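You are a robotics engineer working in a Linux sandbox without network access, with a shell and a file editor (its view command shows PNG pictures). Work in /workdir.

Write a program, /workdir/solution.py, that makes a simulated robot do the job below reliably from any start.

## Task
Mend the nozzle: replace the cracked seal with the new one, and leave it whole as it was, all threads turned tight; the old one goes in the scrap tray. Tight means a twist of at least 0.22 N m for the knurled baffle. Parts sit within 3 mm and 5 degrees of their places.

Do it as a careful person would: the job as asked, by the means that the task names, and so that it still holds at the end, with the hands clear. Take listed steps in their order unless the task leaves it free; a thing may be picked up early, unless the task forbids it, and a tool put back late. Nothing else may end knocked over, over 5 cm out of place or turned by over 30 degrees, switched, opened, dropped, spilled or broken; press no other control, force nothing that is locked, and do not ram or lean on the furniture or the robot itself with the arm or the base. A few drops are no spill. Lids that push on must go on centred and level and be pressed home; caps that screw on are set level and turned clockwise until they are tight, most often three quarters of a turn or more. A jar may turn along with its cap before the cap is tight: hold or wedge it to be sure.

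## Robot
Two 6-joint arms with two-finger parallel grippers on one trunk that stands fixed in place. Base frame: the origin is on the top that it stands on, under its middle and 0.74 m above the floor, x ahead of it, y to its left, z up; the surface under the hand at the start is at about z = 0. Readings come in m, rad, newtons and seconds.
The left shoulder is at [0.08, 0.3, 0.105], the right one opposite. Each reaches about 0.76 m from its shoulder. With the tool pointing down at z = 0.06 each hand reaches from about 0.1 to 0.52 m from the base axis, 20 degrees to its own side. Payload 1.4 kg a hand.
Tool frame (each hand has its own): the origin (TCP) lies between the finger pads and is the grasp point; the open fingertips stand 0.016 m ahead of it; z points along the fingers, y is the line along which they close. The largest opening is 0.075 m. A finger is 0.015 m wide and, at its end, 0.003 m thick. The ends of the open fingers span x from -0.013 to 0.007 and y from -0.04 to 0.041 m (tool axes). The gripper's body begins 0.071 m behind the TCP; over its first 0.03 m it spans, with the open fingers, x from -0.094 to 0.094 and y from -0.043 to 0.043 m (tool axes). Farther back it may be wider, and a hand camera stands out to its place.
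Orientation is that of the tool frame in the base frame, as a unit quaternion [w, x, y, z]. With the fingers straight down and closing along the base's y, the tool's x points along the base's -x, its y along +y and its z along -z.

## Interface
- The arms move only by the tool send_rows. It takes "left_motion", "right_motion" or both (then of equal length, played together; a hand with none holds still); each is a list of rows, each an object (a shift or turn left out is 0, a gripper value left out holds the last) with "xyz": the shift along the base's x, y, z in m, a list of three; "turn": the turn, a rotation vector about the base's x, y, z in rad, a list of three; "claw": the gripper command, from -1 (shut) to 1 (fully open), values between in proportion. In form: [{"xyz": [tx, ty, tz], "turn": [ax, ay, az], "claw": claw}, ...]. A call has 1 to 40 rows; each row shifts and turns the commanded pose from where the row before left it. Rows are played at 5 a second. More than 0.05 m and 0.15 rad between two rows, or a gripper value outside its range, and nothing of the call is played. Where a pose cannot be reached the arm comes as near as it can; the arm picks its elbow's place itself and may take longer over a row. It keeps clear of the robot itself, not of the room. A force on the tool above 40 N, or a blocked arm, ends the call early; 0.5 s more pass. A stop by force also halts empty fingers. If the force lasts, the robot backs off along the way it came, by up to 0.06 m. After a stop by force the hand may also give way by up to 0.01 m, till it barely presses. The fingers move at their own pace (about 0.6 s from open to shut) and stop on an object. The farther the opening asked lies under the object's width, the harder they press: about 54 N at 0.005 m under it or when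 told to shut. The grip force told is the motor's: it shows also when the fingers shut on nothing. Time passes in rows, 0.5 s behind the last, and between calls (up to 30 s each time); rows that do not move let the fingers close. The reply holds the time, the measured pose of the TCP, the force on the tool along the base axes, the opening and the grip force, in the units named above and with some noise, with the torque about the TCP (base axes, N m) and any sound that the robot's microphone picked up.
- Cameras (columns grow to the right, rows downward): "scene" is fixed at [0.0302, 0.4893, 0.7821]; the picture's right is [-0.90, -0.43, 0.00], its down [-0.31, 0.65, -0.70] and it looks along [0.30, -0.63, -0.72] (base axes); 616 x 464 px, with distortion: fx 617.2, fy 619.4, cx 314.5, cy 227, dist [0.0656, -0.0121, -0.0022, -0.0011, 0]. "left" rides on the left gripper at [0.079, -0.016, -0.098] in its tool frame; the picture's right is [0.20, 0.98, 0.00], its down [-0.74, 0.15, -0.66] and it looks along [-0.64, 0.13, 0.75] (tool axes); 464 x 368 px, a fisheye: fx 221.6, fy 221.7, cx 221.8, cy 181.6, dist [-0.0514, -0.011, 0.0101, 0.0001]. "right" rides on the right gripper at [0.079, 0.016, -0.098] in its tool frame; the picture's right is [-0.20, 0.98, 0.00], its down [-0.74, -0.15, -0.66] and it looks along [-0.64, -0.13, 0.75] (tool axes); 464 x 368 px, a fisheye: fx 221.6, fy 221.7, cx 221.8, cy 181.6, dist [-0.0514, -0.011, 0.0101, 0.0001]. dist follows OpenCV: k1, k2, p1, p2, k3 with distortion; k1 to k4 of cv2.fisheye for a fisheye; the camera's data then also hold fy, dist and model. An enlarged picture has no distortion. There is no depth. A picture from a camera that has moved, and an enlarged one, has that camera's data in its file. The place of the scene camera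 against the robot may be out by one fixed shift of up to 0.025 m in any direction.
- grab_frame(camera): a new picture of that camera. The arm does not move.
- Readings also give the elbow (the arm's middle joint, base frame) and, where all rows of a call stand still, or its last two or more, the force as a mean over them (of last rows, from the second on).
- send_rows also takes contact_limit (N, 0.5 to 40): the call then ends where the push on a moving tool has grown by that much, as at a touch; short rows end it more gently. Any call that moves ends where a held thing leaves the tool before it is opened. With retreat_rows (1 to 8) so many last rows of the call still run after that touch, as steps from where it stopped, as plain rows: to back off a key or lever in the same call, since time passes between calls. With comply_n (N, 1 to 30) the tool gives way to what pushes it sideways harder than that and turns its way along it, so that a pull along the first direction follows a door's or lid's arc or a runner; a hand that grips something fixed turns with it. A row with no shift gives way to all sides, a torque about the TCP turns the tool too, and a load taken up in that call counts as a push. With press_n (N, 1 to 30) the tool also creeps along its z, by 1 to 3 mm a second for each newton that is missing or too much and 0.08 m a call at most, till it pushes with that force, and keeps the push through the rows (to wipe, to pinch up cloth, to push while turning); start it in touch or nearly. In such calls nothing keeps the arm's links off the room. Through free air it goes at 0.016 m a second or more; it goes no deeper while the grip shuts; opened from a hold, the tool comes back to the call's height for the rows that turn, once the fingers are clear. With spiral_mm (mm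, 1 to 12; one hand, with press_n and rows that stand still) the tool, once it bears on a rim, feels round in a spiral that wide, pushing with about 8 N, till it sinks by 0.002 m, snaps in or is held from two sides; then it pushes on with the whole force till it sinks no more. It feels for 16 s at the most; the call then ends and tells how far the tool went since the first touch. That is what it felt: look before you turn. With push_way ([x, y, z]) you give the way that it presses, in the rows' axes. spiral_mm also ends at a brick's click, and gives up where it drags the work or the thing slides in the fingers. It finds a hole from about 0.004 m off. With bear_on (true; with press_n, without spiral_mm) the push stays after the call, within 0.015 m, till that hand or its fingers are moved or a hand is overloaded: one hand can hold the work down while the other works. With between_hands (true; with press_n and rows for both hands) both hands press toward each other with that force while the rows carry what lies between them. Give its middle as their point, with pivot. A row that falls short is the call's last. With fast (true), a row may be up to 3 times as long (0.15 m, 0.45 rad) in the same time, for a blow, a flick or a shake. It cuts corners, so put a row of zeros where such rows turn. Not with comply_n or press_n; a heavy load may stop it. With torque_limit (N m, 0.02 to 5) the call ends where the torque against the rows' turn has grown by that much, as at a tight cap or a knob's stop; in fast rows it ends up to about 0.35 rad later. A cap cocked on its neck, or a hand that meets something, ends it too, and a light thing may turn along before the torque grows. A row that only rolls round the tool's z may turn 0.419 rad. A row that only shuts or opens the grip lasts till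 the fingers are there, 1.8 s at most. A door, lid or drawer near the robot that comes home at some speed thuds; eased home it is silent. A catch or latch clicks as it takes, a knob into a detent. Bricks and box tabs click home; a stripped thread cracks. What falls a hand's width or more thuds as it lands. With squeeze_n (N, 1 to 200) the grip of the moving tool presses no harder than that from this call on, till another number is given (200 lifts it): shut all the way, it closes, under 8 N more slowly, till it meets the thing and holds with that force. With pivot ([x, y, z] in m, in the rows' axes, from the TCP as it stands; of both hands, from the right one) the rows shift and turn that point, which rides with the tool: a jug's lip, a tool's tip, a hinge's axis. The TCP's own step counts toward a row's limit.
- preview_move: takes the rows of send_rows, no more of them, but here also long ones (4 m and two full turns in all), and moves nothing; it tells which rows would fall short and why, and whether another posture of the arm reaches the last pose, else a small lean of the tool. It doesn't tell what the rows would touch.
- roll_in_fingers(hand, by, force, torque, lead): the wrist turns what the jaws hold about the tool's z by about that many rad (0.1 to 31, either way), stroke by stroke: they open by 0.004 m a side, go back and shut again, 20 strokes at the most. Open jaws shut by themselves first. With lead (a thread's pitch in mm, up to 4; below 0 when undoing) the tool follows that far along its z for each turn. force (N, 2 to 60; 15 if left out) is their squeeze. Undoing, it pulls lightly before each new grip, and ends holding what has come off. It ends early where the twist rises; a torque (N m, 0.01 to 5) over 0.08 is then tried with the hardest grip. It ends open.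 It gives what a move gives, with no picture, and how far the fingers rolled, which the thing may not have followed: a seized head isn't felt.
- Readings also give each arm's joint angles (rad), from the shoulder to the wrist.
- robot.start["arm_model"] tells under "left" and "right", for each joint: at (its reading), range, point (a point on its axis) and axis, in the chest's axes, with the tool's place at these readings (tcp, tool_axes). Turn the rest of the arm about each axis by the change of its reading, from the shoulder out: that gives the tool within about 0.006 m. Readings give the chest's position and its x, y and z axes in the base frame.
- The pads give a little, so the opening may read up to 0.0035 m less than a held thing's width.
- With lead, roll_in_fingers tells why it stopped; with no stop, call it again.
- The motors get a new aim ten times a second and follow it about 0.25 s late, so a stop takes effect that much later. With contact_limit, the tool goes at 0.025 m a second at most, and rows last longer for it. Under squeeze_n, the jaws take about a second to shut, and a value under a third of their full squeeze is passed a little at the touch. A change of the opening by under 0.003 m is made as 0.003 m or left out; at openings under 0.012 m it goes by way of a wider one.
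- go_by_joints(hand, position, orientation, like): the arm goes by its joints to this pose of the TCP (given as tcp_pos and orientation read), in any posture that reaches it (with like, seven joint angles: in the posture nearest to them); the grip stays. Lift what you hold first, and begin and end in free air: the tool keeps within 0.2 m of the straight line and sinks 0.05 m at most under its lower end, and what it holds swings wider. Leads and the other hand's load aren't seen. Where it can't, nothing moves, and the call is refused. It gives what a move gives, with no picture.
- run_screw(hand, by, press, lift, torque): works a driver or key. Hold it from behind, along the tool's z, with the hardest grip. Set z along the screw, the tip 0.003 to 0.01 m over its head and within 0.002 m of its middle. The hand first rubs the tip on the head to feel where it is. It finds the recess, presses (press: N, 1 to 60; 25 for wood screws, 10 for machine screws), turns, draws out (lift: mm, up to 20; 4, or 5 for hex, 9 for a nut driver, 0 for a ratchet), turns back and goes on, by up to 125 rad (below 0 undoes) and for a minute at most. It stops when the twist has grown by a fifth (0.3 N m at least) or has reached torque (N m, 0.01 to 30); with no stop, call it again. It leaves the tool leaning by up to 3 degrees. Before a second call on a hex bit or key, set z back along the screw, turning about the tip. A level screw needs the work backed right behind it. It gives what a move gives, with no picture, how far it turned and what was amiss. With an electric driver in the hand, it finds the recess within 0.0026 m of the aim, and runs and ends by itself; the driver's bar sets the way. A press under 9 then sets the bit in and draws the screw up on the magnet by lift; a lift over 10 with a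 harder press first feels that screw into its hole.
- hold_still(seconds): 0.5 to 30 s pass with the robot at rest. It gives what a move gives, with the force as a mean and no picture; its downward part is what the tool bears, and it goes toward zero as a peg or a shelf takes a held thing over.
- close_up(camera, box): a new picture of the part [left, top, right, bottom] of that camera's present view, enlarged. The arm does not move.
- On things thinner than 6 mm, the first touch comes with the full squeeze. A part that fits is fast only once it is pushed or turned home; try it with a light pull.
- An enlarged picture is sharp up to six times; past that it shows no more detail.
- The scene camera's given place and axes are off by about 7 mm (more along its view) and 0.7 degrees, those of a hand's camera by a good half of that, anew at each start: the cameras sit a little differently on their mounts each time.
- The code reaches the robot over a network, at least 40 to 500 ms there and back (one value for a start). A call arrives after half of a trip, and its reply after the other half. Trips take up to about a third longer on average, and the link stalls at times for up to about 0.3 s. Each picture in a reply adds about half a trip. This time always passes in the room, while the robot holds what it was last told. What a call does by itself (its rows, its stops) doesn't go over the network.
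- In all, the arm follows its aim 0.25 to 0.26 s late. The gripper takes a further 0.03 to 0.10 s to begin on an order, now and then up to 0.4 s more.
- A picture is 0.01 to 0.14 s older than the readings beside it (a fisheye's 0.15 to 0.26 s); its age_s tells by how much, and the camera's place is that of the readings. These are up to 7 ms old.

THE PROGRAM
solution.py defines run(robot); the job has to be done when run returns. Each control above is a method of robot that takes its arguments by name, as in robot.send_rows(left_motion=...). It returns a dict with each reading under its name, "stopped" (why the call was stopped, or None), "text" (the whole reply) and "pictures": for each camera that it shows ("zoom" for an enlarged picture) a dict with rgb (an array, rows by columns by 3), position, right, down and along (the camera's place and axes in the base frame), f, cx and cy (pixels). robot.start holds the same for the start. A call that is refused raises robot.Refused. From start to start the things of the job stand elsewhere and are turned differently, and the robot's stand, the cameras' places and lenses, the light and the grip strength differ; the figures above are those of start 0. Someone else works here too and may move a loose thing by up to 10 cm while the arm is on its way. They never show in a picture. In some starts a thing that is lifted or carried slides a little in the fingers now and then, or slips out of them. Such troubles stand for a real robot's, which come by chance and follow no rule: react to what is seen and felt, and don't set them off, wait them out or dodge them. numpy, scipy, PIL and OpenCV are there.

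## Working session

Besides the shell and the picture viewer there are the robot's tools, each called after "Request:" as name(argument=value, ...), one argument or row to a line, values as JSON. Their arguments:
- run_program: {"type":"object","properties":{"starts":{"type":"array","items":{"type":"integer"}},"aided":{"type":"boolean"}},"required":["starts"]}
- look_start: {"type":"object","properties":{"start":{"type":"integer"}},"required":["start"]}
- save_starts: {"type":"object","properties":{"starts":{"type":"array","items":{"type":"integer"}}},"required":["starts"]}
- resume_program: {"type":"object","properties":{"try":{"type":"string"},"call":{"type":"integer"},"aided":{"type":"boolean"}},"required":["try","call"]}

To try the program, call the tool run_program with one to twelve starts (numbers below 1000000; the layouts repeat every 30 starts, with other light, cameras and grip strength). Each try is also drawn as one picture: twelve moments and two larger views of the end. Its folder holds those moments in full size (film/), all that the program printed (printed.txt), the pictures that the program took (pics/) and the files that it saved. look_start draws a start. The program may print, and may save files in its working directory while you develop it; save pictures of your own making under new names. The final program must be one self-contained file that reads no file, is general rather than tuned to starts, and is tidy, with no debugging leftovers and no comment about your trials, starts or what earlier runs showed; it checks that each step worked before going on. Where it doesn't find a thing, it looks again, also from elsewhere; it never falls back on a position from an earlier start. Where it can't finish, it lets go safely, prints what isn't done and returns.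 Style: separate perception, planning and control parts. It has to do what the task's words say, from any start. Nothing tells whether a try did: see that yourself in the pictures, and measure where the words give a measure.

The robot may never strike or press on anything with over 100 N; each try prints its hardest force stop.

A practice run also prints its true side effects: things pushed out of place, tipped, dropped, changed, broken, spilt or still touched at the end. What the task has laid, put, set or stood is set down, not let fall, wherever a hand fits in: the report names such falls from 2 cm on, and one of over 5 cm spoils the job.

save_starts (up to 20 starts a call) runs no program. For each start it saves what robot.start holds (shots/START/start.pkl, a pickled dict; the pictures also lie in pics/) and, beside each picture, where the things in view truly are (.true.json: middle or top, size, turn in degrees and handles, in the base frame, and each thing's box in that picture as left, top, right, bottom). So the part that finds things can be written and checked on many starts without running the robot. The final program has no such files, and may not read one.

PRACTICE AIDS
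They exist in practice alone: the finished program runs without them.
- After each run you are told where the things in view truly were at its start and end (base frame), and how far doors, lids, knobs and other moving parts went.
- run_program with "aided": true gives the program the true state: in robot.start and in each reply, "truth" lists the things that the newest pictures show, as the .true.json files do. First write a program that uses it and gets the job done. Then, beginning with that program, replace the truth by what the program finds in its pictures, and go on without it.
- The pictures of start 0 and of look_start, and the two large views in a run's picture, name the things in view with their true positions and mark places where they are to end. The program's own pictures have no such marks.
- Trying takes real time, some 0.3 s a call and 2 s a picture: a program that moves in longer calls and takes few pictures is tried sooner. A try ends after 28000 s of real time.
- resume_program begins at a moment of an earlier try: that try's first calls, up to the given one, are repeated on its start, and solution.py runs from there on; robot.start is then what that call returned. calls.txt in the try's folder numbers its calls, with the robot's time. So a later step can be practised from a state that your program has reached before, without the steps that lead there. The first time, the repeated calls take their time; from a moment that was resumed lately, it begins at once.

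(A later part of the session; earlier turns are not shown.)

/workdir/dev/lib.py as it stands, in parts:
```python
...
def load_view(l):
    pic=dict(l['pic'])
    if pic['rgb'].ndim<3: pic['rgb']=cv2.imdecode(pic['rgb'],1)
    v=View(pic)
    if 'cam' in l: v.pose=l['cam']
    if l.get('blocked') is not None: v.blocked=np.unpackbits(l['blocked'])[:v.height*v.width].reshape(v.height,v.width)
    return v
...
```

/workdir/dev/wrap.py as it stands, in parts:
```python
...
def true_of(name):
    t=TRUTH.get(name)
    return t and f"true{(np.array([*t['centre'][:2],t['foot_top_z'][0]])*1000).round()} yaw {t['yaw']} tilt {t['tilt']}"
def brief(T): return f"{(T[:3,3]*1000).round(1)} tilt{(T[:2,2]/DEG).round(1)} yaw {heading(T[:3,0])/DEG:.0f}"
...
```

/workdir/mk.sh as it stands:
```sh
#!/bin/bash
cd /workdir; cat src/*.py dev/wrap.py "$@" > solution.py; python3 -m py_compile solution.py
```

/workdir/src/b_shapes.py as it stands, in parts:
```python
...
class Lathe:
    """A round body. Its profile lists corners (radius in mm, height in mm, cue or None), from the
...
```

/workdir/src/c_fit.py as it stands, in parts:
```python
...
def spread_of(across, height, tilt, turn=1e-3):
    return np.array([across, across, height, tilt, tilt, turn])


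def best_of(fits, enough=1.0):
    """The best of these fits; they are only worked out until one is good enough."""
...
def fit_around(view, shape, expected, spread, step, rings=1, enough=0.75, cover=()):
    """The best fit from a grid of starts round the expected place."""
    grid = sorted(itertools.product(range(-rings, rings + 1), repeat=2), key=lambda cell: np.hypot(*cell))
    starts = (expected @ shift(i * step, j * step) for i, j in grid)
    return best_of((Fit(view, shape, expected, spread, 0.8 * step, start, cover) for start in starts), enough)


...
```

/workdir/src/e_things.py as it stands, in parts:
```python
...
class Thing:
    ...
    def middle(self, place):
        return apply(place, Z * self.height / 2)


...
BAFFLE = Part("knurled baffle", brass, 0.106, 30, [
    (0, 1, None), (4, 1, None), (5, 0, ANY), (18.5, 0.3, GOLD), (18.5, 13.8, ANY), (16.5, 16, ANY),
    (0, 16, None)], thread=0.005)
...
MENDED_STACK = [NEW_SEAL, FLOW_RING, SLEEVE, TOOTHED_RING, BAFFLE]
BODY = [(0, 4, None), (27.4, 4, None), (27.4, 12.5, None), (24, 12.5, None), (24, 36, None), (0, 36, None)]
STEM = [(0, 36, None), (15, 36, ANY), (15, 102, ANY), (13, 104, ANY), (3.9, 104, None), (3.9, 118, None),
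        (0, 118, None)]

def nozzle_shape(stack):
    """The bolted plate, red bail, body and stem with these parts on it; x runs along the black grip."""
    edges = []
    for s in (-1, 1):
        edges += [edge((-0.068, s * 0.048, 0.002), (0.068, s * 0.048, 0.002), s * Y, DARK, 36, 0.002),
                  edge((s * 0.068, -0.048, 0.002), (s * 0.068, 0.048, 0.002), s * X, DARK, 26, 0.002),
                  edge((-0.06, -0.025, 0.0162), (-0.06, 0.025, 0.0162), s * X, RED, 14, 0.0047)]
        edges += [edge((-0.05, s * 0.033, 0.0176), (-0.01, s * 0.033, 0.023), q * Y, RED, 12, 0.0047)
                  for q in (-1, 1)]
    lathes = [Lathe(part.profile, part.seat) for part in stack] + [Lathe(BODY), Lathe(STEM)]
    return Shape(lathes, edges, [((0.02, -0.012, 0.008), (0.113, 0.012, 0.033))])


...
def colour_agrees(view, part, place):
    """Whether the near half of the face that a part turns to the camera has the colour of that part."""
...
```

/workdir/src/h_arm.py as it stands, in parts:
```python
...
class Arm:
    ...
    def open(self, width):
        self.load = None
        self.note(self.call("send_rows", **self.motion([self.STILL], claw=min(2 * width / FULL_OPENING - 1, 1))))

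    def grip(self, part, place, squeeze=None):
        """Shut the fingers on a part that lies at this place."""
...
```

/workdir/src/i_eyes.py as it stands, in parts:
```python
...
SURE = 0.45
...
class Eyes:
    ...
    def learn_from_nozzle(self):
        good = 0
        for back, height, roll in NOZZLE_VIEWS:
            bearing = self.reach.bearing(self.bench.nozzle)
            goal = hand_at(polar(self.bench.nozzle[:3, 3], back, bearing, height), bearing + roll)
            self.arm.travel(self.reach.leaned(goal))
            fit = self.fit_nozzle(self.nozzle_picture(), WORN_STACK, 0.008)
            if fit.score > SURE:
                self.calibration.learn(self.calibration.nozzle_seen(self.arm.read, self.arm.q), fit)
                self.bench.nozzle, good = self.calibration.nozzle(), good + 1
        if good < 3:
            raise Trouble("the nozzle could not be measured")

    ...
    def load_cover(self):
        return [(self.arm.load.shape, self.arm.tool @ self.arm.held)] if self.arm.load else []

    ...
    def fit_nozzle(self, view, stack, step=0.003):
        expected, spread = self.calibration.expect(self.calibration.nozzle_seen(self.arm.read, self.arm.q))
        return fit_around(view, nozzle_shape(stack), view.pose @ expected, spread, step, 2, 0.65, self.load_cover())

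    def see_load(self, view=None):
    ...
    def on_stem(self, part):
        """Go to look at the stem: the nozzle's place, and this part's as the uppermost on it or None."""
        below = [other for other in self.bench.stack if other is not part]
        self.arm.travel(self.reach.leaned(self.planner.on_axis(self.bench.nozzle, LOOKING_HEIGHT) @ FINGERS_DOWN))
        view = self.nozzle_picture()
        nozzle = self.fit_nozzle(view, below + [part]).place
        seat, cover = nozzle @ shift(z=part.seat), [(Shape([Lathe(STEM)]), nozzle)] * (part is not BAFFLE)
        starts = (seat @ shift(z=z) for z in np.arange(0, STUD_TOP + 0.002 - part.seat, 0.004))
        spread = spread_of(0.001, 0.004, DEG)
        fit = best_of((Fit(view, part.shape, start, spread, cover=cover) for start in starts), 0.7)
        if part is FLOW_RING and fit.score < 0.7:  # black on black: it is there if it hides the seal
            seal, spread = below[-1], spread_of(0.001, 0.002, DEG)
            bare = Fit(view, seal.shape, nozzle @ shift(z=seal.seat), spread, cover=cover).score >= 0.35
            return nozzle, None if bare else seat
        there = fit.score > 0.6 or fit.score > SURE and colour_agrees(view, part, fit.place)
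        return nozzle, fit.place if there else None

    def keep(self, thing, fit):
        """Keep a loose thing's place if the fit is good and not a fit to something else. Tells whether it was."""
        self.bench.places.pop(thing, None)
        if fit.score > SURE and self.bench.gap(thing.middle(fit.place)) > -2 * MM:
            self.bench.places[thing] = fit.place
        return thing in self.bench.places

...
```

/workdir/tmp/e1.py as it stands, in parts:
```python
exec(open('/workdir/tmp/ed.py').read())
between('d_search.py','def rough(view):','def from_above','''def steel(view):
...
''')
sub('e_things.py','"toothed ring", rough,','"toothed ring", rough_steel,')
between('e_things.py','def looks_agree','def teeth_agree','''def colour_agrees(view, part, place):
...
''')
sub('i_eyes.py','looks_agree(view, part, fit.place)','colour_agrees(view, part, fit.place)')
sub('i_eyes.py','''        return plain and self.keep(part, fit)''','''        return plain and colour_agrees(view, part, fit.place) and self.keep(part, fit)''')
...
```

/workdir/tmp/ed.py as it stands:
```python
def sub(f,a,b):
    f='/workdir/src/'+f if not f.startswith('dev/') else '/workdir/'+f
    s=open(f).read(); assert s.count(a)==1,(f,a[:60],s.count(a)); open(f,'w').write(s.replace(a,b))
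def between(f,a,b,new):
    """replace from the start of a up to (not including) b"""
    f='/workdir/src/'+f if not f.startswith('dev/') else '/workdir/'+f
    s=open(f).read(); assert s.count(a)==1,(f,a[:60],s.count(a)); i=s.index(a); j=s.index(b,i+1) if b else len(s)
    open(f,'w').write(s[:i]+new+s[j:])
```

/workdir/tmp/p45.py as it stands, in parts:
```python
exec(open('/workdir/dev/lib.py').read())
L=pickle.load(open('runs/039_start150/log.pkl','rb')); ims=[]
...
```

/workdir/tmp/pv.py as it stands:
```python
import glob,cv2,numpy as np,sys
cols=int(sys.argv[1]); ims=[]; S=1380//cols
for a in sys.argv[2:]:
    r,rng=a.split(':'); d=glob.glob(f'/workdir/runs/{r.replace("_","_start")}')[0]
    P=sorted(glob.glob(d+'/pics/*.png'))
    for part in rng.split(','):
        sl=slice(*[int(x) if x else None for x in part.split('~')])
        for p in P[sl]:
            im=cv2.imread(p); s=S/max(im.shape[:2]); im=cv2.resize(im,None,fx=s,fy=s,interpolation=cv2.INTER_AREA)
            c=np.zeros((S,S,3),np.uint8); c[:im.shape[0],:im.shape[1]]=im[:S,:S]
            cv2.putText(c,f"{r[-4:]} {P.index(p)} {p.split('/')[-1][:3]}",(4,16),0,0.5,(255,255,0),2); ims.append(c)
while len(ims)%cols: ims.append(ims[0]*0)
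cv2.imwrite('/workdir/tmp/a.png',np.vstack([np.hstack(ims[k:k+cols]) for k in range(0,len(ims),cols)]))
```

View /workdir/tmp/a.png

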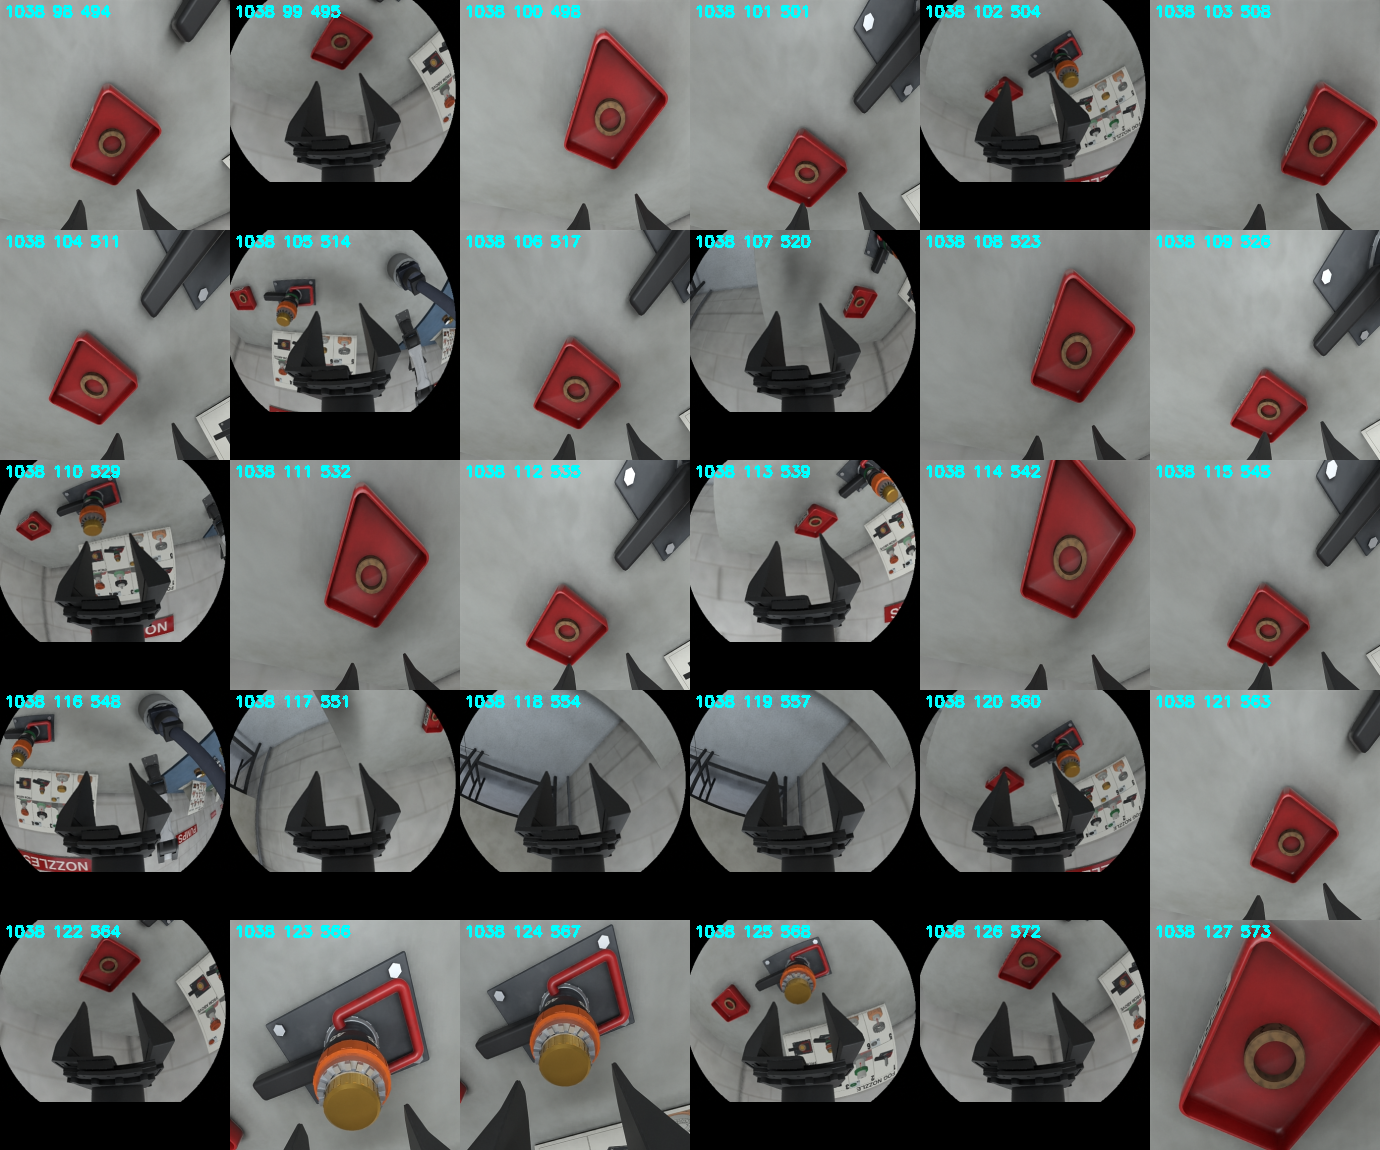

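```bash
cd /workdir; python3 tmp/pv.py 6 041_1043:-30~; tail -150 runs/041_start1043/calls.txt | awk '{printf "%s:%s:%s ", $1,$2,substr($4,1,5)}'
```

```text
322:618.6:send_ 323:618.9:close 324:623.0:send_ 325:623.2:close 326:628.3:send_ 327:630.9:send_ 328:632.1:send_ 329:634.3:send_ 330:646.6:send_ 331:648.0:send_ 332:650.8:send_ 333:652.0:send_ 334:654.0:send_ 335:655.2:send_ 336:656.4:send_ 337:657.6:send_ 338:658.8:send_ 339:660.0:send_ 340:661.2:send_ 341:662.4:send_ 342:663.6:send_ 343:666.2:send_ 344:667.4:send_ 345:668.7:send_ 346:670.9:send_ 347:679.1:send_ 348:680.3:send_ 349:682.7:send_ 350:684.7:send_ 351:685.9:send_ 352:687.1:send_ 353:688.3:send_ 354:689.5:send_ 355:690.7:send_ 356:691.9:send_ 357:693.1:send_ 358:694.3:send_ 359:696.9:send_ 360:698.1:send_ 361:700.3:send_ 362:707.0:send_ 363:708.1:send_ 364:710.4:send_ 365:711.6:send_ 366:712.8:send_ 367:714.0:send_ 368:716.2:send_ 369:717.5:send_ 370:718.6:send_ 371:719.8:send_ 372:721.0:send_ 373:722.2:send_ 374:723.4:send_ 375:724.6:send_ 376:725.8:send_ 377:728.4:send_ 378:729.6:send_ 379:730.8:send_ 380:732.0:send_ 381:734.4:send_ 382:740.5:send_ 383:741.7:send_ 384:743.9:send_ 385:745.1:send_ 386:747.1:send_ 387:748.3:send_ 388:749.5:send_ 389:750.7:send_ 390:751.9:send_ 391:753.1:send_ 392:754.3:send_ 393:755.5:send_ 394:757.6:send_ 395:760.2:send_ 396:766.4:send_ 397:767.8:send_ 398:769.1:send_ 399:770.3:send_ 400:771.3:send_ 401:773.1:send_ 402:778.6:send_ 403:778.9:close 404:782.5:send_ 405:784.1:send_ 406:784.5:close 407:786.0:send_ 408:786.3:close 409:788.4:send_ 410:791.1:send_ 411:792.2:send_ 412:794.5:send_ 413:801.5:send_ 414:803.1:send_ 415:806.0:send_ 416:807.2:send_ 417:808.4:send_ 418:809.6:send_ 419:810.8:send_ 420:812.9:send_ 421:814.1:send_ 422:815.4:send_ 423:816.5:send_ 424:817.8:send_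 425:819.0:send_ 426:820.1:send_ 427:821.4:send_ 428:822.5:send_ 429:825.2:send_ 430:826.4:send_ 431:828.5:send_ 432:835.6:send_ 433:836.8:send_ 434:839.7:send_ 435:840.9:send_ 436:842.9:send_ 437:844.0:send_ 438:845.2:send_ 439:846.4:send_ 440:847.6:send_ 441:848.8:send_ 442:850.0:send_ 443:851.2:send_ 444:852.4:send_ 445:855.0:send_ 446:857.2:send_ 447:864.3:send_ 448:865.9:send_ 449:868.3:send_ 450:870.3:send_ 451:871.5:send_ 452:872.7:send_ 453:873.9:send_ 454:875.0:send_ 455:876.3:send_ 456:877.5:send_ 457:878.7:send_ 458:879.9:send_ 459:881.1:send_ 460:882.3:send_ 461:883.5:send_ 462:884.7:send_ 463:885.9:send_ 464:887.5:send_ 465:887.8:close 466:890.6:previ 467:894.5:send_ 468:894.7:close 469:895.2:close 470:896.7:send_ 471:898.7:send_ 
```

View /workdir/tmp/a.png

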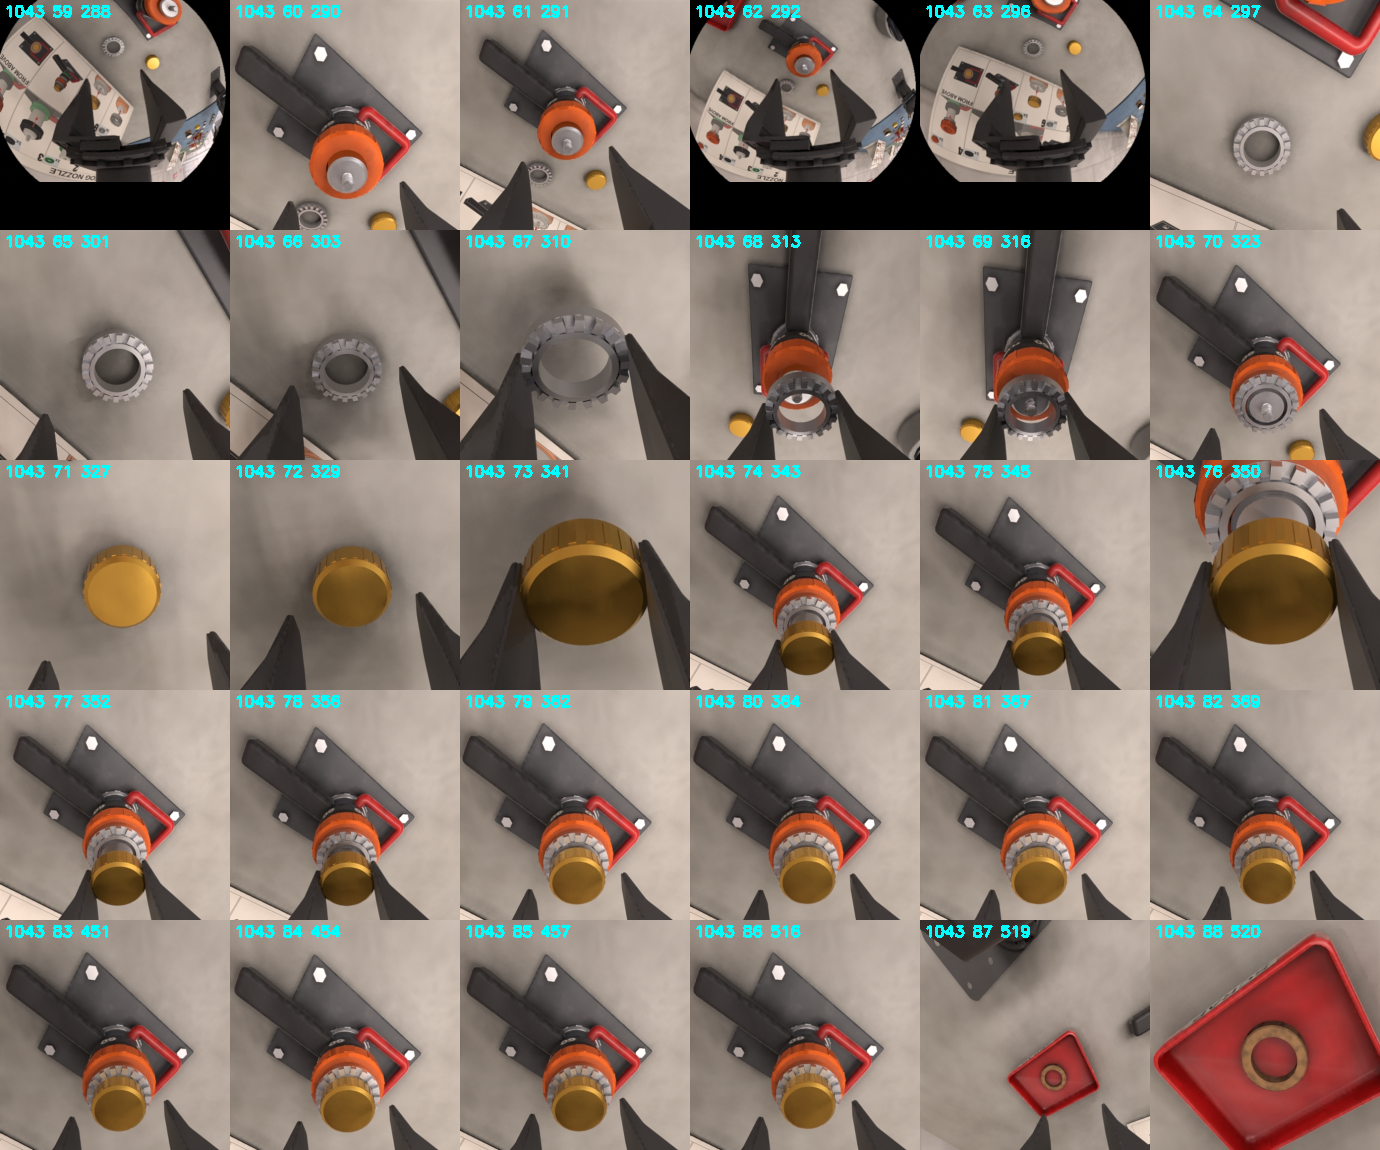

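```bash
cd /workdir; python3 - <<'E'
exec(open('/workdir/tmp/ed.py').read())
sub('i_eyes.py','''        if fit.score > SURE and self.bench.gap(thing.middle(fit.place)) > -2 * MM:''','''        if fit.score > SURE and (thing is TRAY or self.bench.gap(thing.middle(fit.place)) > -2 * MM):''')
sub('i_eyes.py','''        there = fit.score > 0.6 or fit.score > SURE and colour_agrees(view, part, fit.place)
''','''        expected = part in self.bench.stack and fit.score > 0.6
        there = expected or fit.score > SURE and colour_agrees(view, part, fit.place)
''')
E
./mk.sh
```

```text
(no output)
```

Request:
run_program(
  starts=[1043,1026,1029,1038],
  aided=true,
)

```text
start 1043: the program ran to its end; ended at 724 s after 359 calls; force stops 0; side effects: none; picture: runs/042_start1043/film.png
truly, at the start (base frame, m): new seal middle [0.207, 0.0, 0.006], turned 138.0 degrees; flow ring middle [0.23, -0.115, 0.054], turned -90.0 degrees; pattern sleeve middle [0.23, -0.115, 0.078], turned -90.0 degrees; toothed ring middle [0.23, -0.115, 0.1], turned -90.0 degrees; knurled baffle middle [0.23, -0.115, 0.114], turned -90.0 degrees; cracked seal middle [0.23, -0.115, 0.042], turned -90.0 degrees; scrap tray top [0.235, -0.355, 0.004], turned -90.0 degrees; scrap tray middle [0.235, -0.355, 0.015], turned -90.0 degrees; leaflet middle [0.522, -0.079, 0.133], turned -94.0 degrees
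truly, at the end (base frame, m): new seal middle [0.23, -0.116, 0.042], turned -175.0 degrees; flow ring middle [0.231, -0.115, 0.054], turned -89.0 degrees; pattern sleeve middle [0.231, -0.115, 0.078], turned -90.0 degrees; toothed ring middle [0.231, -0.115, 0.1], turned -88.0 degrees; knurled baffle middle [0.23, -0.115, 0.114], turned -148.0 degrees; cracked seal middle [0.233, -0.364, 0.01], turned -134.0 degrees; scrap tray top [0.234, -0.364, 0.004], turned -90.0 degrees; scrap tray middle [0.234, -0.364, 0.015], turned -90.0 degrees; leaflet middle [0.522, -0.079, 0.133], turned -94.0 degrees
The nozzle is mended.
calls 359 pics 72 sim 724 cpu 61

start 1026: the program ran to its end; ended at 766 s after 434 calls; force stops 0; side effects: none; picture: runs/042_start1026/film.png
truly, at the start (base frame, m): new seal middle [0.163, 0.038, 0.006], turned 131.0 degrees; flow ring middle [0.28, -0.065, 0.054], turned -90.0 degrees; pattern sleeve middle [0.28, -0.065, 0.078], turned -90.0 degrees; toothed ring middle [0.28, -0.065, 0.1], turned -90.0 degrees; knurled baffle middle [0.28, -0.065, 0.114], turned -90.0 degrees; cracked seal middle [0.28, -0.065, 0.042], turned -90.0 degrees; scrap tray top [0.285, -0.305, 0.004], turned -90.0 degrees; scrap tray middle [0.285, -0.305, 0.015], turned -90.0 degrees; leaflet middle [0.519, -0.031, 0.133], turned -86.0 degrees
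truly, at the end (base frame, m): new seal middle [0.28, -0.066, 0.042], turned -179.0 degrees; flow ring middle [0.281, -0.066, 0.054], turned -58.0 degrees; pattern sleeve middle [0.28, -0.065, 0.078], turned -89.0 degrees; toothed ring middle [0.279, -0.066, 0.1], turned -87.0 degrees; knurled baffle middle [0.28, -0.065, 0.114], turned -61.0 degrees; cracked seal middle [0.283, -0.313, 0.01], turned -135.0 degrees; scrap tray top [0.284, -0.312, 0.004], turned -90.0 degrees; scrap tray middle [0.284, -0.312, 0.015], turned -90.0 degrees; leaflet middle [0.519, -0.031, 0.133], turned -86.0 degrees; gauge rest middle [0.325, 0.8, 0.01], turned -90.0 degrees
Trying to take off the pattern sleeve: the pattern sleeve is not between the fingers.
Trying to take off the flow ring: the flow ring is not between the fingers.
Trying to put on the knurled baffle: the knurled baffle is not between the fingers.
The nozzle is mended.
calls 434 pics 94 sim 766 cpu 89

start 1029: the program ran to its end; ended at 744 s after 370 calls; force stops 0; side effects: none; picture: runs/042_start1029/film.png
truly, at the start (base frame, m): new seal middle [0.115, -0.064, 0.006], turned 129.0 degrees; flow ring middle [0.23, -0.115, 0.054], turned -90.0 degrees; pattern sleeve middle [0.23, -0.115, 0.078], turned -90.0 degrees; toothed ring middle [0.23, -0.115, 0.1], turned -90.0 degrees; knurled baffle middle [0.23, -0.115, 0.114], turned -90.0 degrees; cracked seal middle [0.23, -0.115, 0.042], turned -90.0 degrees; scrap tray top [0.235, -0.355, 0.004], turned -90.0 degrees; scrap tray middle [0.235, -0.355, 0.015], turned -90.0 degrees; leaflet middle [0.514, -0.057, 0.133], turned -106.0 degrees
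truly, at the end (base frame, m): new seal middle [0.23, -0.115, 0.042], turned 176.0 degrees; flow ring middle [0.23, -0.115, 0.054], turned -90.0 degrees; pattern sleeve middle [0.229, -0.115, 0.078], turned -90.0 degrees; toothed ring middle [0.23, -0.115, 0.1], turned -89.0 degrees; knurled baffle middle [0.23, -0.115, 0.114], turned -144.0 degrees; cracked seal middle [0.233, -0.36, 0.01], turned -137.0 degrees; scrap tray top [0.234, -0.359, 0.004], turned -90.0 degrees; scrap tray middle [0.234, -0.359, 0.015], turned -90.0 degrees; gauge rest middle [0.275, 0.75, 0.01], turned -90.0 degrees; leaflet middle [0.514, -0.057, 0.133], turned -106.0 degrees
The nozzle is mended.
calls 370 pics 76 sim 744 cpu 76

start 1038: the program ran to its end; ended at 622 s after 361 calls; force stops 0; side effects: none; picture: runs/042_start1038/film.png
truly, at the start (base frame, m): new seal middle [0.169, -0.072, 0.006], turned 105.0 degrees; flow ring middle [0.315, -0.131, 0.054], turned -45.0 degrees; pattern sleeve middle [0.315, -0.131, 0.078], turned -45.0 degrees; toothed ring middle [0.315, -0.131, 0.1], turned -45.0 degrees; knurled baffle middle [0.315, -0.131, 0.114], turned -45.0 degrees; cracked seal middle [0.315, -0.131, 0.042], turned -45.0 degrees; scrap tray top [0.488, -0.297, 0.004], turned -45.0 degrees; scrap tray middle [0.488, -0.297, 0.015], turned -45.0 degrees; leaflet middle [0.511, 0.125, 0.133], turned -46.0 degrees
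truly, at the end (base frame, m): new seal middle [0.314, -0.131, 0.041], turned 139.0 degrees; flow ring middle [0.314, -0.131, 0.054], turned -44.0 degrees; pattern sleeve middle [0.314, -0.132, 0.078], turned -44.0 degrees; toothed ring middle [0.315, -0.131, 0.1], turned -45.0 degrees; knurled baffle middle [0.315, -0.131, 0.114], turned -95.0 degrees; cracked seal middle [0.494, -0.302, 0.01], turned -46.0 degrees; scrap tray top [0.492, -0.303, 0.004], turned -44.0 degrees; scrap tray middle [0.492, -0.303, 0.015], turned -44.0 degrees
The nozzle is mended.
calls 361 pics 72 sim 622 cpu 47
```

```bash
cd /workdir; awk '/== tighten/{f=1} f' runs/042_start1043/dev.txt | cut -c1-170 | head -90
```

```text
[289  556.5] == tighten knurled baffle
[289  556.5] == put_on knurled baffle
[291  561.1]    fit #66 nozzle 0.49 [ 230.4 -113.5    4.1] tilt[ 0.1 -0. ] yaw -90 T0 
[291  561.1]    fit #66 knurled baffle 0.85 [ 230.1 -114.1  111. ] tilt[0.4 0.5] yaw -90 T1 true[ 230. -115.  111.] yaw -133.0 tilt 0
[294  566.7]    fit #67 nozzle 0.48 [ 230.9 -114.     0.3] tilt[ 0.5 -0.1] yaw -90 T1 
[294  566.7]    fit #67 knurled baffle 0.86 [ 230.6 -114.3  111.3] tilt[0.4 0.4] yaw -90 T1 true[ 230. -115.  111.] yaw -133.0 tilt 0
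[296  570.8]    fit #68 nozzle 0.45 [ 230.9 -114.3    0. ] tilt[0.5 0. ] yaw -90 T1 
[297  575.8] short 1.6  p[ 232.5 -115.3  130.6] tilt[-0.3 -0.4] yaw 47.2 f[-0.5  0.4  2.3] tq[-0.09  0.01  0.  ] gap 54.6 gf 0.0
[300  581.8] grip       p[ 233.2 -114.8  128.7] tilt[-0.4  0.1] yaw 157.1 f[1.2 4.5 2.4] tq[-0.25  0.1  -0.08] gap 36.1 gf 30.1
[301  589.3] turn       p[ -0.5   1.8 127.7] tilt[-0.5  0.6] yaw -59.8 f[1.5 2.3 0. ] tq[ 0.25 -0.27  0.05] gap 35.6 gf 27.4
[305  597.7] grip       p[ 233.  -114.4  128.3] tilt[-0.6  0.3] yaw 156.7 f[2.  2.2 0.4] tq[-0.09  0.01 -0.05] gap 36.3 gf 29.4
[306  605.6] turn       p[ -0.5   1.6 127.4] tilt[-0.5  0.9] yaw -60.0 f[2.3 3.1 0.3] tq[ 0.19 -0.24  0.06] gap 36.1 gf 28.4
[310  614.0] grip       p[ 233.5 -114.7  128.2] tilt[-0.6  0.3] yaw 156.3 f[-0.1  0.4  0.3] tq[ 0.14 -0.09 -0.04] gap 36.5 gf 29.8
[311  621.9] turn       p[ -1.3   2.7 126.3] tilt[-0.3  0.8] yaw -59.8 f[-0.1  0.8  0.3] tq[ 0.26 -0.28  0.04] gap 36.3 gf 30.3
[315  630.5] grip       p[ 232.2 -114.1  126.7] tilt[-0.7  0.1] yaw 156.3 f[3.3 2.3 0.6] tq[-0.04  0.04 -0.06] gap 36.5 gf 28.2
[316  638.0] turn       p[ -0.3   1.3 125.9] tilt[-0.4  0.3] yaw -60.0 f[2.3 2.9 1.1] tq[ 0.26 -0.28  0.1 ] gap 36.5 gf 28.1
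[321  647.6] grip       p[ 233.4 -114.9  127. ] tilt[-0.6  0.1] yaw 156.7 f[-2.2 -2.8  0. ] tq[ 0.28 -0.25  0.  ] gap 36.3 gf 29.6
[322  654.7] turn       p[ -1.1   2.5 125.6] tilt[-0.2  0.3] yaw -60.2 f[1.9 1.9 1.6] tq[ 0.1  -0.22  0.06] gap 36.1 gf 28.1
[326  663.5] grip       p[ 232.8 -114.   124.6] tilt[-0.5  0.3] yaw 156.5 f[ 2.2  1.7 -0.3] tq[-0.14  0.11 -0.08] gap 35.6 gf 28.3
[327  671.6] turn       p[ -0.5   1.1 124.2] tilt[-0.1  0.6] yaw -60.0 f[ 1.4  2.7 -0.6] tq[ 0.22 -0.29  0.05] gap 35.6 gf 28.1
[330  678.8] grip       p[ 233.1 -114.4  124.7] tilt[-0.6 -0. ] yaw 155.6 f[3.8 2.2 2.3] tq[-0.08  0.16 -0.09] gap 36.1 gf 30.1
[331  685.4]    stop send_rows {'fast': False, 'torque_limit': 0.2} ['stopped in row 23 (right hand): the torque grew by the amoun'] z 0.1236 f [-1.2, -0.7, 1.2] gap 0.03
[331  685.4] turn       p[ -1.9   0.2 123.9] tilt[-1.   0.3] yaw 0.8 f[-1.2 -0.7  1.2] tq[ 0.   -0.02 -0.26] gap 35.6 gf 27.2 stopped in row 23 (right hand): the torque g
[338  695.5] grip       p[ 231.4 -115.3  123.7] tilt[-0.8  0. ] yaw 70.4 f[-4.5 -4.7  0.8] tq[ 0.04 -0.45  0.01] gap 36.3 gf 41.0
[339  696.7] turn       p[  0.3  -0.8 124.2] tilt[-0.9 -0.2] yaw 69.9 f[-2.9 -1.6  0. ] tq[ 0.03 -0.15  0.29] gap 36.3 gf 41.3
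[340  697.9] turn       p[  0.4  -1.1 124.2] tilt[-0.8 -0.1] yaw 67.6 f[-3.5  0.5  0. ] tq[-0.08 -0.18  0.33] gap 36.3 gf 41.1
[341  699.1] turn       p[  0.5  -0.6 124.1] tilt[-1.1 -0.1] yaw 65.1 f[-5.4 -2.2 -0.1] tq[-0.01 -0.16  0.34] gap 36.1 gf 40.8
[342  700.3] turn       p[  0.9  -0.  124.3] tilt[-0.9  0.1] yaw 63.0 f[-3.  -0.3  0.2] tq[ 0.02 -0.05  0.24] gap 36.1 gf 39.5
[343  701.5] turn       p[  0.8   0.5 123.9] tilt[-0.9  0.2] yaw 59.5 f[-5.7 -2.9  0.8] tq[ 0.04 -0.21  0.11] gap 35.6 gf 37.2
[344  702.7] turn       p[  0.9   0.5 124.1] tilt[-0.9  0.1] yaw 58.5 f[-4.2 -1.6 -1.2] tq[-0.01 -0.07  0.34] gap 35.4 gf 36.9
[345  703.9] turn       p[  1.1   0.8 123.9] tilt[-0.9  0.1] yaw 56.6 f[-4.7 -3.  -0.8] tq[ 0.09 -0.07  0.38] gap 35.4 gf 36.9
[346  705.1] turn       p[  1.4   0.4 124.1] tilt[-0.9  0.5] yaw 53.6 f[-1.   4.7 -0.3] tq[-0.21 -0.33  0.4 ] gap 35.4 gf 36.6
[347  706.3] turn       p[  1.4   0.4 124. ] tilt[-0.9  0.3] yaw 51.7 f[-6.9  0.4 -5.3] tq[-0.11 -0.34  0.45] gap 35.4 gf 36.4
[348  707.5] turn       p[  1.4   0.3 124.1] tilt[-0.9  0.3] yaw 49.8 f[-1.9  2.3 -1.3] tq[-0.05 -0.21  0.47] gap 35.4 gf 37.0
[349  708.7] turn       p[  1.6   0.4 124.2] tilt[-1.1  0.3] yaw 47.8 f[-7.3 -0.6 -8.3] tq[-0.11 -0.26  0.5 ] gap 35.4 gf 36.1
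[350  709.9] turn       p[  1.8   0.5 124.2] tilt[-1.2  0.4] yaw 46.0 f[-1.6  4.  -0.6] tq[-0.09 -0.31  0.55] gap 35.4 gf 36.0
[351  711.1]    nip True [0.06 0.04 0.05]
[353  712.7]    fit #69 nozzle 0.62 [ 230.7 -113.8    0.2] tilt[-0.1 -0.1] yaw -90 T0 
[353  712.7]    fit #69 knurled baffle 0.78 [ 230.5 -113.9  106.3] tilt[-0.   0.2] yaw -90 T0 true[ 230. -115.  106.] yaw -148.0 tilt 0
[353  712.7] == scrap cracked seal
[356  719.5]    fit #70 scrap tray 0.86 [ 230.7 -364.7   -0.1] tilt[0.9 0.1] yaw 90 T1 true[ 234. -364.    0.] yaw -90.0 tilt 0
[357  719.5]    fit #71 cracked seal 0.89 [ 231.4 -365.7    3.6] tilt[0.3 0.7] yaw -0 T1 true[ 233. -364.    4.] yaw -134.0 tilt 0
[357  719.5] == withdraw
[357  719.5] == get_clear
```

```bash
cd /workdir; python3 - <<'E'
import glob,re
for d in sorted(glob.glob('runs/03[5-9]_*/dev.txt')+glob.glob('runs/042*/dev.txt')):
    t=open(d).read()
    if '== tighten' not in t: continue
    t=t[t.index('== tighten'):]
    fits=re.findall(r'fit #\d+ knurled baffle ([\d.]+) \[\s*\S+\s+\S+\s+(\S+?)\s*\].*?true\[\s*\S+\s+\S+\s+(\S+?)\s*\]',t)
    nz=re.findall(r'fit #\d+ nozzle [\d.]+ \[\s*\S+\s+\S+\s+(\S+?)\s*\]',t)
    g=re.findall(r'grip\s+p\[\s*\S+\s+\S+\s+(\S+?)\s*\].*?gap (\S+)',t)
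    print(d[5:18],'foot',[(round(float(f[1])-float(n),1),f[2]) for f,n in zip(fits[:2],nz)],'nips',re.findall(r'nip (\w)',t),'z',[round(float(x[0])) for x in g],'maxgap',max(float(x[1]) for x in g),re.findall(r'!! (.*?) gap',t))
E
```

```text
035_start102/ foot [(107.0, '111.'), (106.9, '111.')] nips ['F', 'F', 'F', 'F', 'F', 'T'] z [129, 130, 129, 129, 130, 128, 130, 130, 130, 129, 129, 129, 129, 124] maxgap 36.4 []
035_start103/ foot [(111.2, '111.'), (111.1, '111.')] nips ['T'] z [131, 132, 131, 130, 128, 129, 127, 126, 125] maxgap 36.3 []
036_start113/ foot [(111.5, '111.'), (111.4, '111.')] nips ['T'] z [134, 134, 132, 132, 132, 130, 130, 129] maxgap 36.6 []
036_start117/ foot [(111.2, '111.'), (111.1, '111.')] nips ['T'] z [129, 127, 127, 128, 127, 126, 125, 125] maxgap 36.4 []
036_start118/ foot [(111.0, '111.'), (111.2, '111.')] nips ['T'] z [130, 129, 127, 127, 126, 125, 124, 124] maxgap 36.1 []
036_start119/ foot [(111.2, '111.'), (111.3, '111.')] nips ['T'] z [129, 129, 128, 127, 127, 126, 124, 124] maxgap 36.5 []
036_start121/ foot [(111.0, '111.'), (111.1, '111.')] nips ['T'] z [130, 129, 128, 127, 126, 126, 125, 125] maxgap 36.5 []
036_start122/ foot [(110.7, '111.'), (110.6, '111.')] nips ['T'] z [129, 128, 129, 128, 127, 125, 125, 124] maxgap 36.5 []
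036_start123/ foot [(110.2, '111.'), (111.2, '111.')] nips ['T'] z [130, 128, 128, 127, 126, 126, 125, 124] maxgap 36.4 []
036_start125/ foot [(111.2, '111.'), (111.2, '111.')] nips ['T'] z [130, 129, 128, 127, 128, 126, 126, 124] maxgap 36.6 []
038_start127/ foot [(111.0, '111.'), (111.2, '111.')] nips ['T'] z [129, 128, 127, 127, 126, 125, 125, 124] maxgap 36.6 []
038_start129/ foot [(110.9, '111.'), (111.4, '111.')] nips ['T'] z [132, 133, 132, 132, 131, 130, 130, 128] maxgap 36.6 []
038_start130/ foot [(111.2, '111.'), (111.3, '111.')] nips ['T'] z [129, 128, 128, 127, 126, 125, 125, 124] maxgap 36.6 []
038_start131/ foot [(111.3, '111.'), (111.2, '111.')] nips ['T'] z [129, 128, 128, 127, 126, 126, 125, 124] maxgap 36.2 []
038_start133/ foot [(111.1, '111.'), (107.3, '111.')] nips ['F', 'F', 'F', 'F', 'F', 'T'] z [126, 126, 125, 126, 126, 125, 125, 125, 126, 125, 125, 125, 125] maxgap 36.5 []
038_start135/ foot [(111.4, '111.'), (111.3, '111.')] nips ['T'] z [129, 128, 128, 126, 127, 126, 125, 123] maxgap 36.5 []
038_start136/ foot [(111.3, '111.'), (111.3, '111.')] nips ['T'] z [130, 130, 128, 127, 127, 126, 125, 125] maxgap 36.4 []
038_start137/ foot [(111.2, '111.'), (111.0, '111.')] nips ['T'] z [129, 128, 128, 128, 126, 125, 124, 123] maxgap 36.2 []
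038_start138/ foot [(111.4, '111.'), (111.4, '111.')] nips ['T'] z [128, 128, 128, 126, 126, 125, 124, 124, 122] maxgap 36.6 []
039_start139/ foot [(111.1, '111.'), (111.3, '111.')] nips ['T'] z [126, 126, 125, 124, 123, 124, 122, 122] maxgap 36.5 []
039_start140/ foot [(111.3, '111.'), (111.2, '111.')] nips ['T'] z [129, 129, 128, 128, 126, 126, 126, 124] maxgap 36.5 []
039_start142/ foot [(107.2, '111.'), (111.4, '111.')] nips ['T'] z [130, 129, 128, 128, 127, 127, 126, 126] maxgap 36.0 []
039_start143/ foot [(107.8, '111.'), (111.2, '111.')] nips ['T'] z [129, 130, 128, 127, 126, 125, 125, 124] maxgap 36.4 []
039_start147/ foot [(110.8, '111.'), (111.2, '111.')] nips ['T'] z [129, 128, 127, 127, 126, 125, 125, 123] maxgap 36.7 []
039_start149/ foot [(111.0, '111.'), (111.1, '111.')] nips ['T'] z [130, 128, 129, 127, 127, 125, 125, 125] maxgap 36.5 []
042_start1026 foot [(110.9, '111.'), (111.1, '111.')] nips ['T'] z [130, 128, 128, 128, 126, 126, 125, 125] maxgap 36.5 []
042_start1029 foot [(111.4, '111.'), (111.4, '111.')] nips ['T'] z [133, 132, 132, 131, 130, 130, 129, 128] maxgap 36.5 []
042_start1038 foot [(111.1, '111.'), (111.3, '111.')] nips ['T'] z [128, 127, 128, 126, 125, 126, 125, 123] maxgap 36.5 []
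042_start1043 foot [(106.9, '111.'), (111.0, '111.')] nips ['T'] z [129, 128, 128, 127, 127, 125, 125, 124] maxgap 36.5 []
```

```bash
cd /workdir; sed -n '/^def best_of/,$p' src/c_fit.py; sed -n '/^class Lathe/,/def /p' src/b_shapes.py; python3 - <<'E'
exec(open('/workdir/tmp/ed.py').read())
sub('e_things.py','''def nozzle_shape(stack):
    """The bolted plate, red bail, body and stem with these parts on it; x runs along the black grip."""''','''def nozzle_shape(stack, unscrewed=0.0):
    """The bolted plate, red bail, body and stem with these parts on it, the baffle backed off by this share
    of its thread; x runs along the black grip."""''')
sub('e_things.py','''    lathes = [Lathe(part.profile, part.seat) for part in stack] + [Lathe(BODY), Lathe(STEM)]
''','''    lathes = [Lathe(part.profile, part.seat + unscrewed * part.thread) for part in stack] + [Lathe(BODY), Lathe(STEM)]
''')
sub('i_eyes.py','''        return fit_around(view, nozzle_shape(stack), view.pose @ expected, spread, step, 2, 0.65, self.load_cover())
''','''        shapes = [nozzle_shape(stack, unscrewed) for unscrewed in ((0, 1, 0.5) if BAFFLE in stack else (0,))]
        cover = self.load_cover()
        return best_of((fit_around(view, shape, view.pose @ expected, spread, step, 2, 0.65, cover)
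                        for shape in shapes), 0.65)
''')
E
awk 'length>120' src/*.py
cat > tmp/nz.py <<'E'
exec(open('/workdir/dev/lib.py').read())
out=[]
for d in sorted(glob.glob('/workdir/runs/03[589]_*/log.pkl')+glob.glob('/workdir/runs/042_*/log.pkl')):
    L=pickle.load(open(d,'rb'))
    noz=[(l,l['fits'][0]) for l in L if l['tag'].startswith('nozzle_picture') and l['fits'] and l['fits'][0]['name']=='nozzle' and not l['load']]
    if len(noz)<8: continue
    ref=np.median([f['place'][:3,3] for _,f in noz[5:]],0)
    for l,f in noz[5:]:
        t=l['truth'].get('knurled baffle')
        if not t or np.hypot(*(np.array(t['centre'])-ref)[:2])>.01 or t['centre'][2]<.11 or t['centre'][2]>.121: continue
        if not any(x['name']=='knurled baffle' for x in l['fits']): continue
        v=load_view(l); guess=f['place'].copy(); guess[:3,3]=ref
        sp=spread_of(0.002,0.003,1*DEG,1*DEG)
        fits=[fit_around(v,nozzle_shape(MENDED_STACK,u),guess,sp,0.003,2,0.65) for u in (0,1,.5)]
        b=best_of(fits,0.65)
        out.append((t['foot_top_z'][0],f['score'],(f['place'][2,3]-ref[2])*1000,b.score,(b.place[2,3]-ref[2])*1000,(0,1,.5)[fits.index(b)]))
A=np.array(out)
for z in np.unique(A[:,0]):
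    B=A[A[:,0]==z]; print(z,len(B),'old score',np.percentile(B[:,1],[0,50]),'dz',np.percentile(B[:,2],[0,50,100]),'new score',np.percentile(B[:,3],[0,50]),'dz',np.percentile(B[:,4],[0,50,100]),'chosen',np.unique(B[:,5],return_counts=True))
E
python3 tmp/nz.py
```

```text
def best_of(fits, enough=1.0):
    """The best of these fits; they are only worked out until one is good enough."""
    best = None
    for fit in fits:
        if best is None or fit.score > best.score:
            best = fit
        if best.score > enough:
            break
    return best


def fit_around(view, shape, expected, spread, step, rings=1, enough=0.75, cover=()):
    """The best fit from a grid of starts round the expected place."""
    grid = sorted(itertools.product(range(-rings, rings + 1), repeat=2), key=lambda cell: np.hypot(*cell))
    starts = (expected @ shift(i * step, j * step) for i, j in grid)
    return best_of((Fit(view, shape, expected, spread, 0.8 * step, start, cover) for start in starts), enough)


def likely_shifts(view, shape, place, span, count):
    """Shifts of a place, up to span sideways and half of that in height, at which the picture best bears
    out the outline."""
    points, _, normal, cue, shown = shape.outline((inv(place) @ view.pose)[:3, 3])
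    used, levels = np.flatnonzero(shown)[::3], round(span / 0.012)
    shifts = np.mgrid[-span:span:MM, -span:span:MM, -levels:levels + 1].reshape(3, -1).T * [1, 1, 0.006]
    inner, outer = (view.pixels(apply(inv(view.pose), apply(place, points + side * normal)[used] + shifts[:, None]))
                    for side in (-0.75 * MM, 0.75 * MM))
    merit = np.clip(contrast(view, view.colours(inner), view.colours(outer), cue[used]), 0, 0.25)
    merit = (merit * view.shows(outer)).sum(1)
    for _ in range(count):
        best = shifts[merit.argmax()]
        merit[np.linalg.norm(shifts - best, axis=1) < 3 * MM] = 0
        yield shift(*best) @ place


class Lathe:
    """A round body. Its profile lists corners (radius in mm, height in mm, cue or None), from the
    bottom of the bore round the outside to the top of the bore. A corner with a colour cue is looked
    for where it bounds the body, one with the cue ANY also where it shows as a crease."""

    def __init__(self, profile, z=0.0, n=56):
Still running in the background as job /tmp/bash_jobs.1000/7e6c1f7b9a69 (pid 10612).
```

```bash
tail -5 /tmp/bash_jobs.1000/7e6c1f7b9a69/stdout; cat /tmp/bash_jobs.1000/7e6c1f7b9a69/stderr | tail
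```

```text
    for where it bounds the body, one with the cue ANY also where it shows as a crease."""

    def __init__(self, profile, z=0.0, n=56):
0.106 52 old score [0.599 0.747] dz [-1.241 -0.084  0.631] new score [0.601 0.743] dz [-1.258 -0.088  0.642] chosen (array([0. , 0.5]), array([51,  1]))
0.111 63 old score [0.424 0.513] dz [-0.53  -0.017  4.508] new score [0.601 0.669] dz [-0.72  -0.112  2.373] chosen (array([0.5, 1. ]), array([ 7, 56]))
```

```bash
cd /workdir; python3 - <<'E'
exec(open('/workdir/tmp/ed.py').read())
sub('e_things.py','''def nozzle_shape(stack, unscrewed=0.0):
    """The bolted plate, red bail, body and stem with these parts on it, the baffle backed off by this share
    of its thread; x runs along the black grip."""''','''def nozzle_shape(stack, unscrewed=False):
    """The bolted plate, red bail, body and stem with these parts on it; x runs along the black grip.
    An unscrewed baffle stands on the top of its thread."""''')
sub('i_eyes.py','''        shapes = [nozzle_shape(stack, unscrewed) for unscrewed in ((0, 1, 0.5) if BAFFLE in stack else (0,))]
        cover = self.load_cover()
        return best_of((fit_around(view, shape, view.pose @ expected, spread, step, 2, 0.65, cover)
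                        for shape in shapes), 0.65)
''','''        shapes = [nozzle_shape(stack)] + [nozzle_shape(stack, unscrewed=True)] * (BAFFLE in stack)
        place, cover = view.pose @ expected, self.load_cover()
        return best_of((fit_around(view, shape, place, spread, step, 2, 0.65, cover) for shape in shapes), 0.65)
''')
E
awk 'length>120' src/*.py; cat src/*.py > solution.py; python3 -m py_compile solution.py; rm -rf bak/src_v8; cp -r src bak/src_v8; cp solution.py bak/solution_043.py; md5sum solution.py
```

```text
07c84d6846e6e36b69b74ae53c70e3b6  solution.py
```

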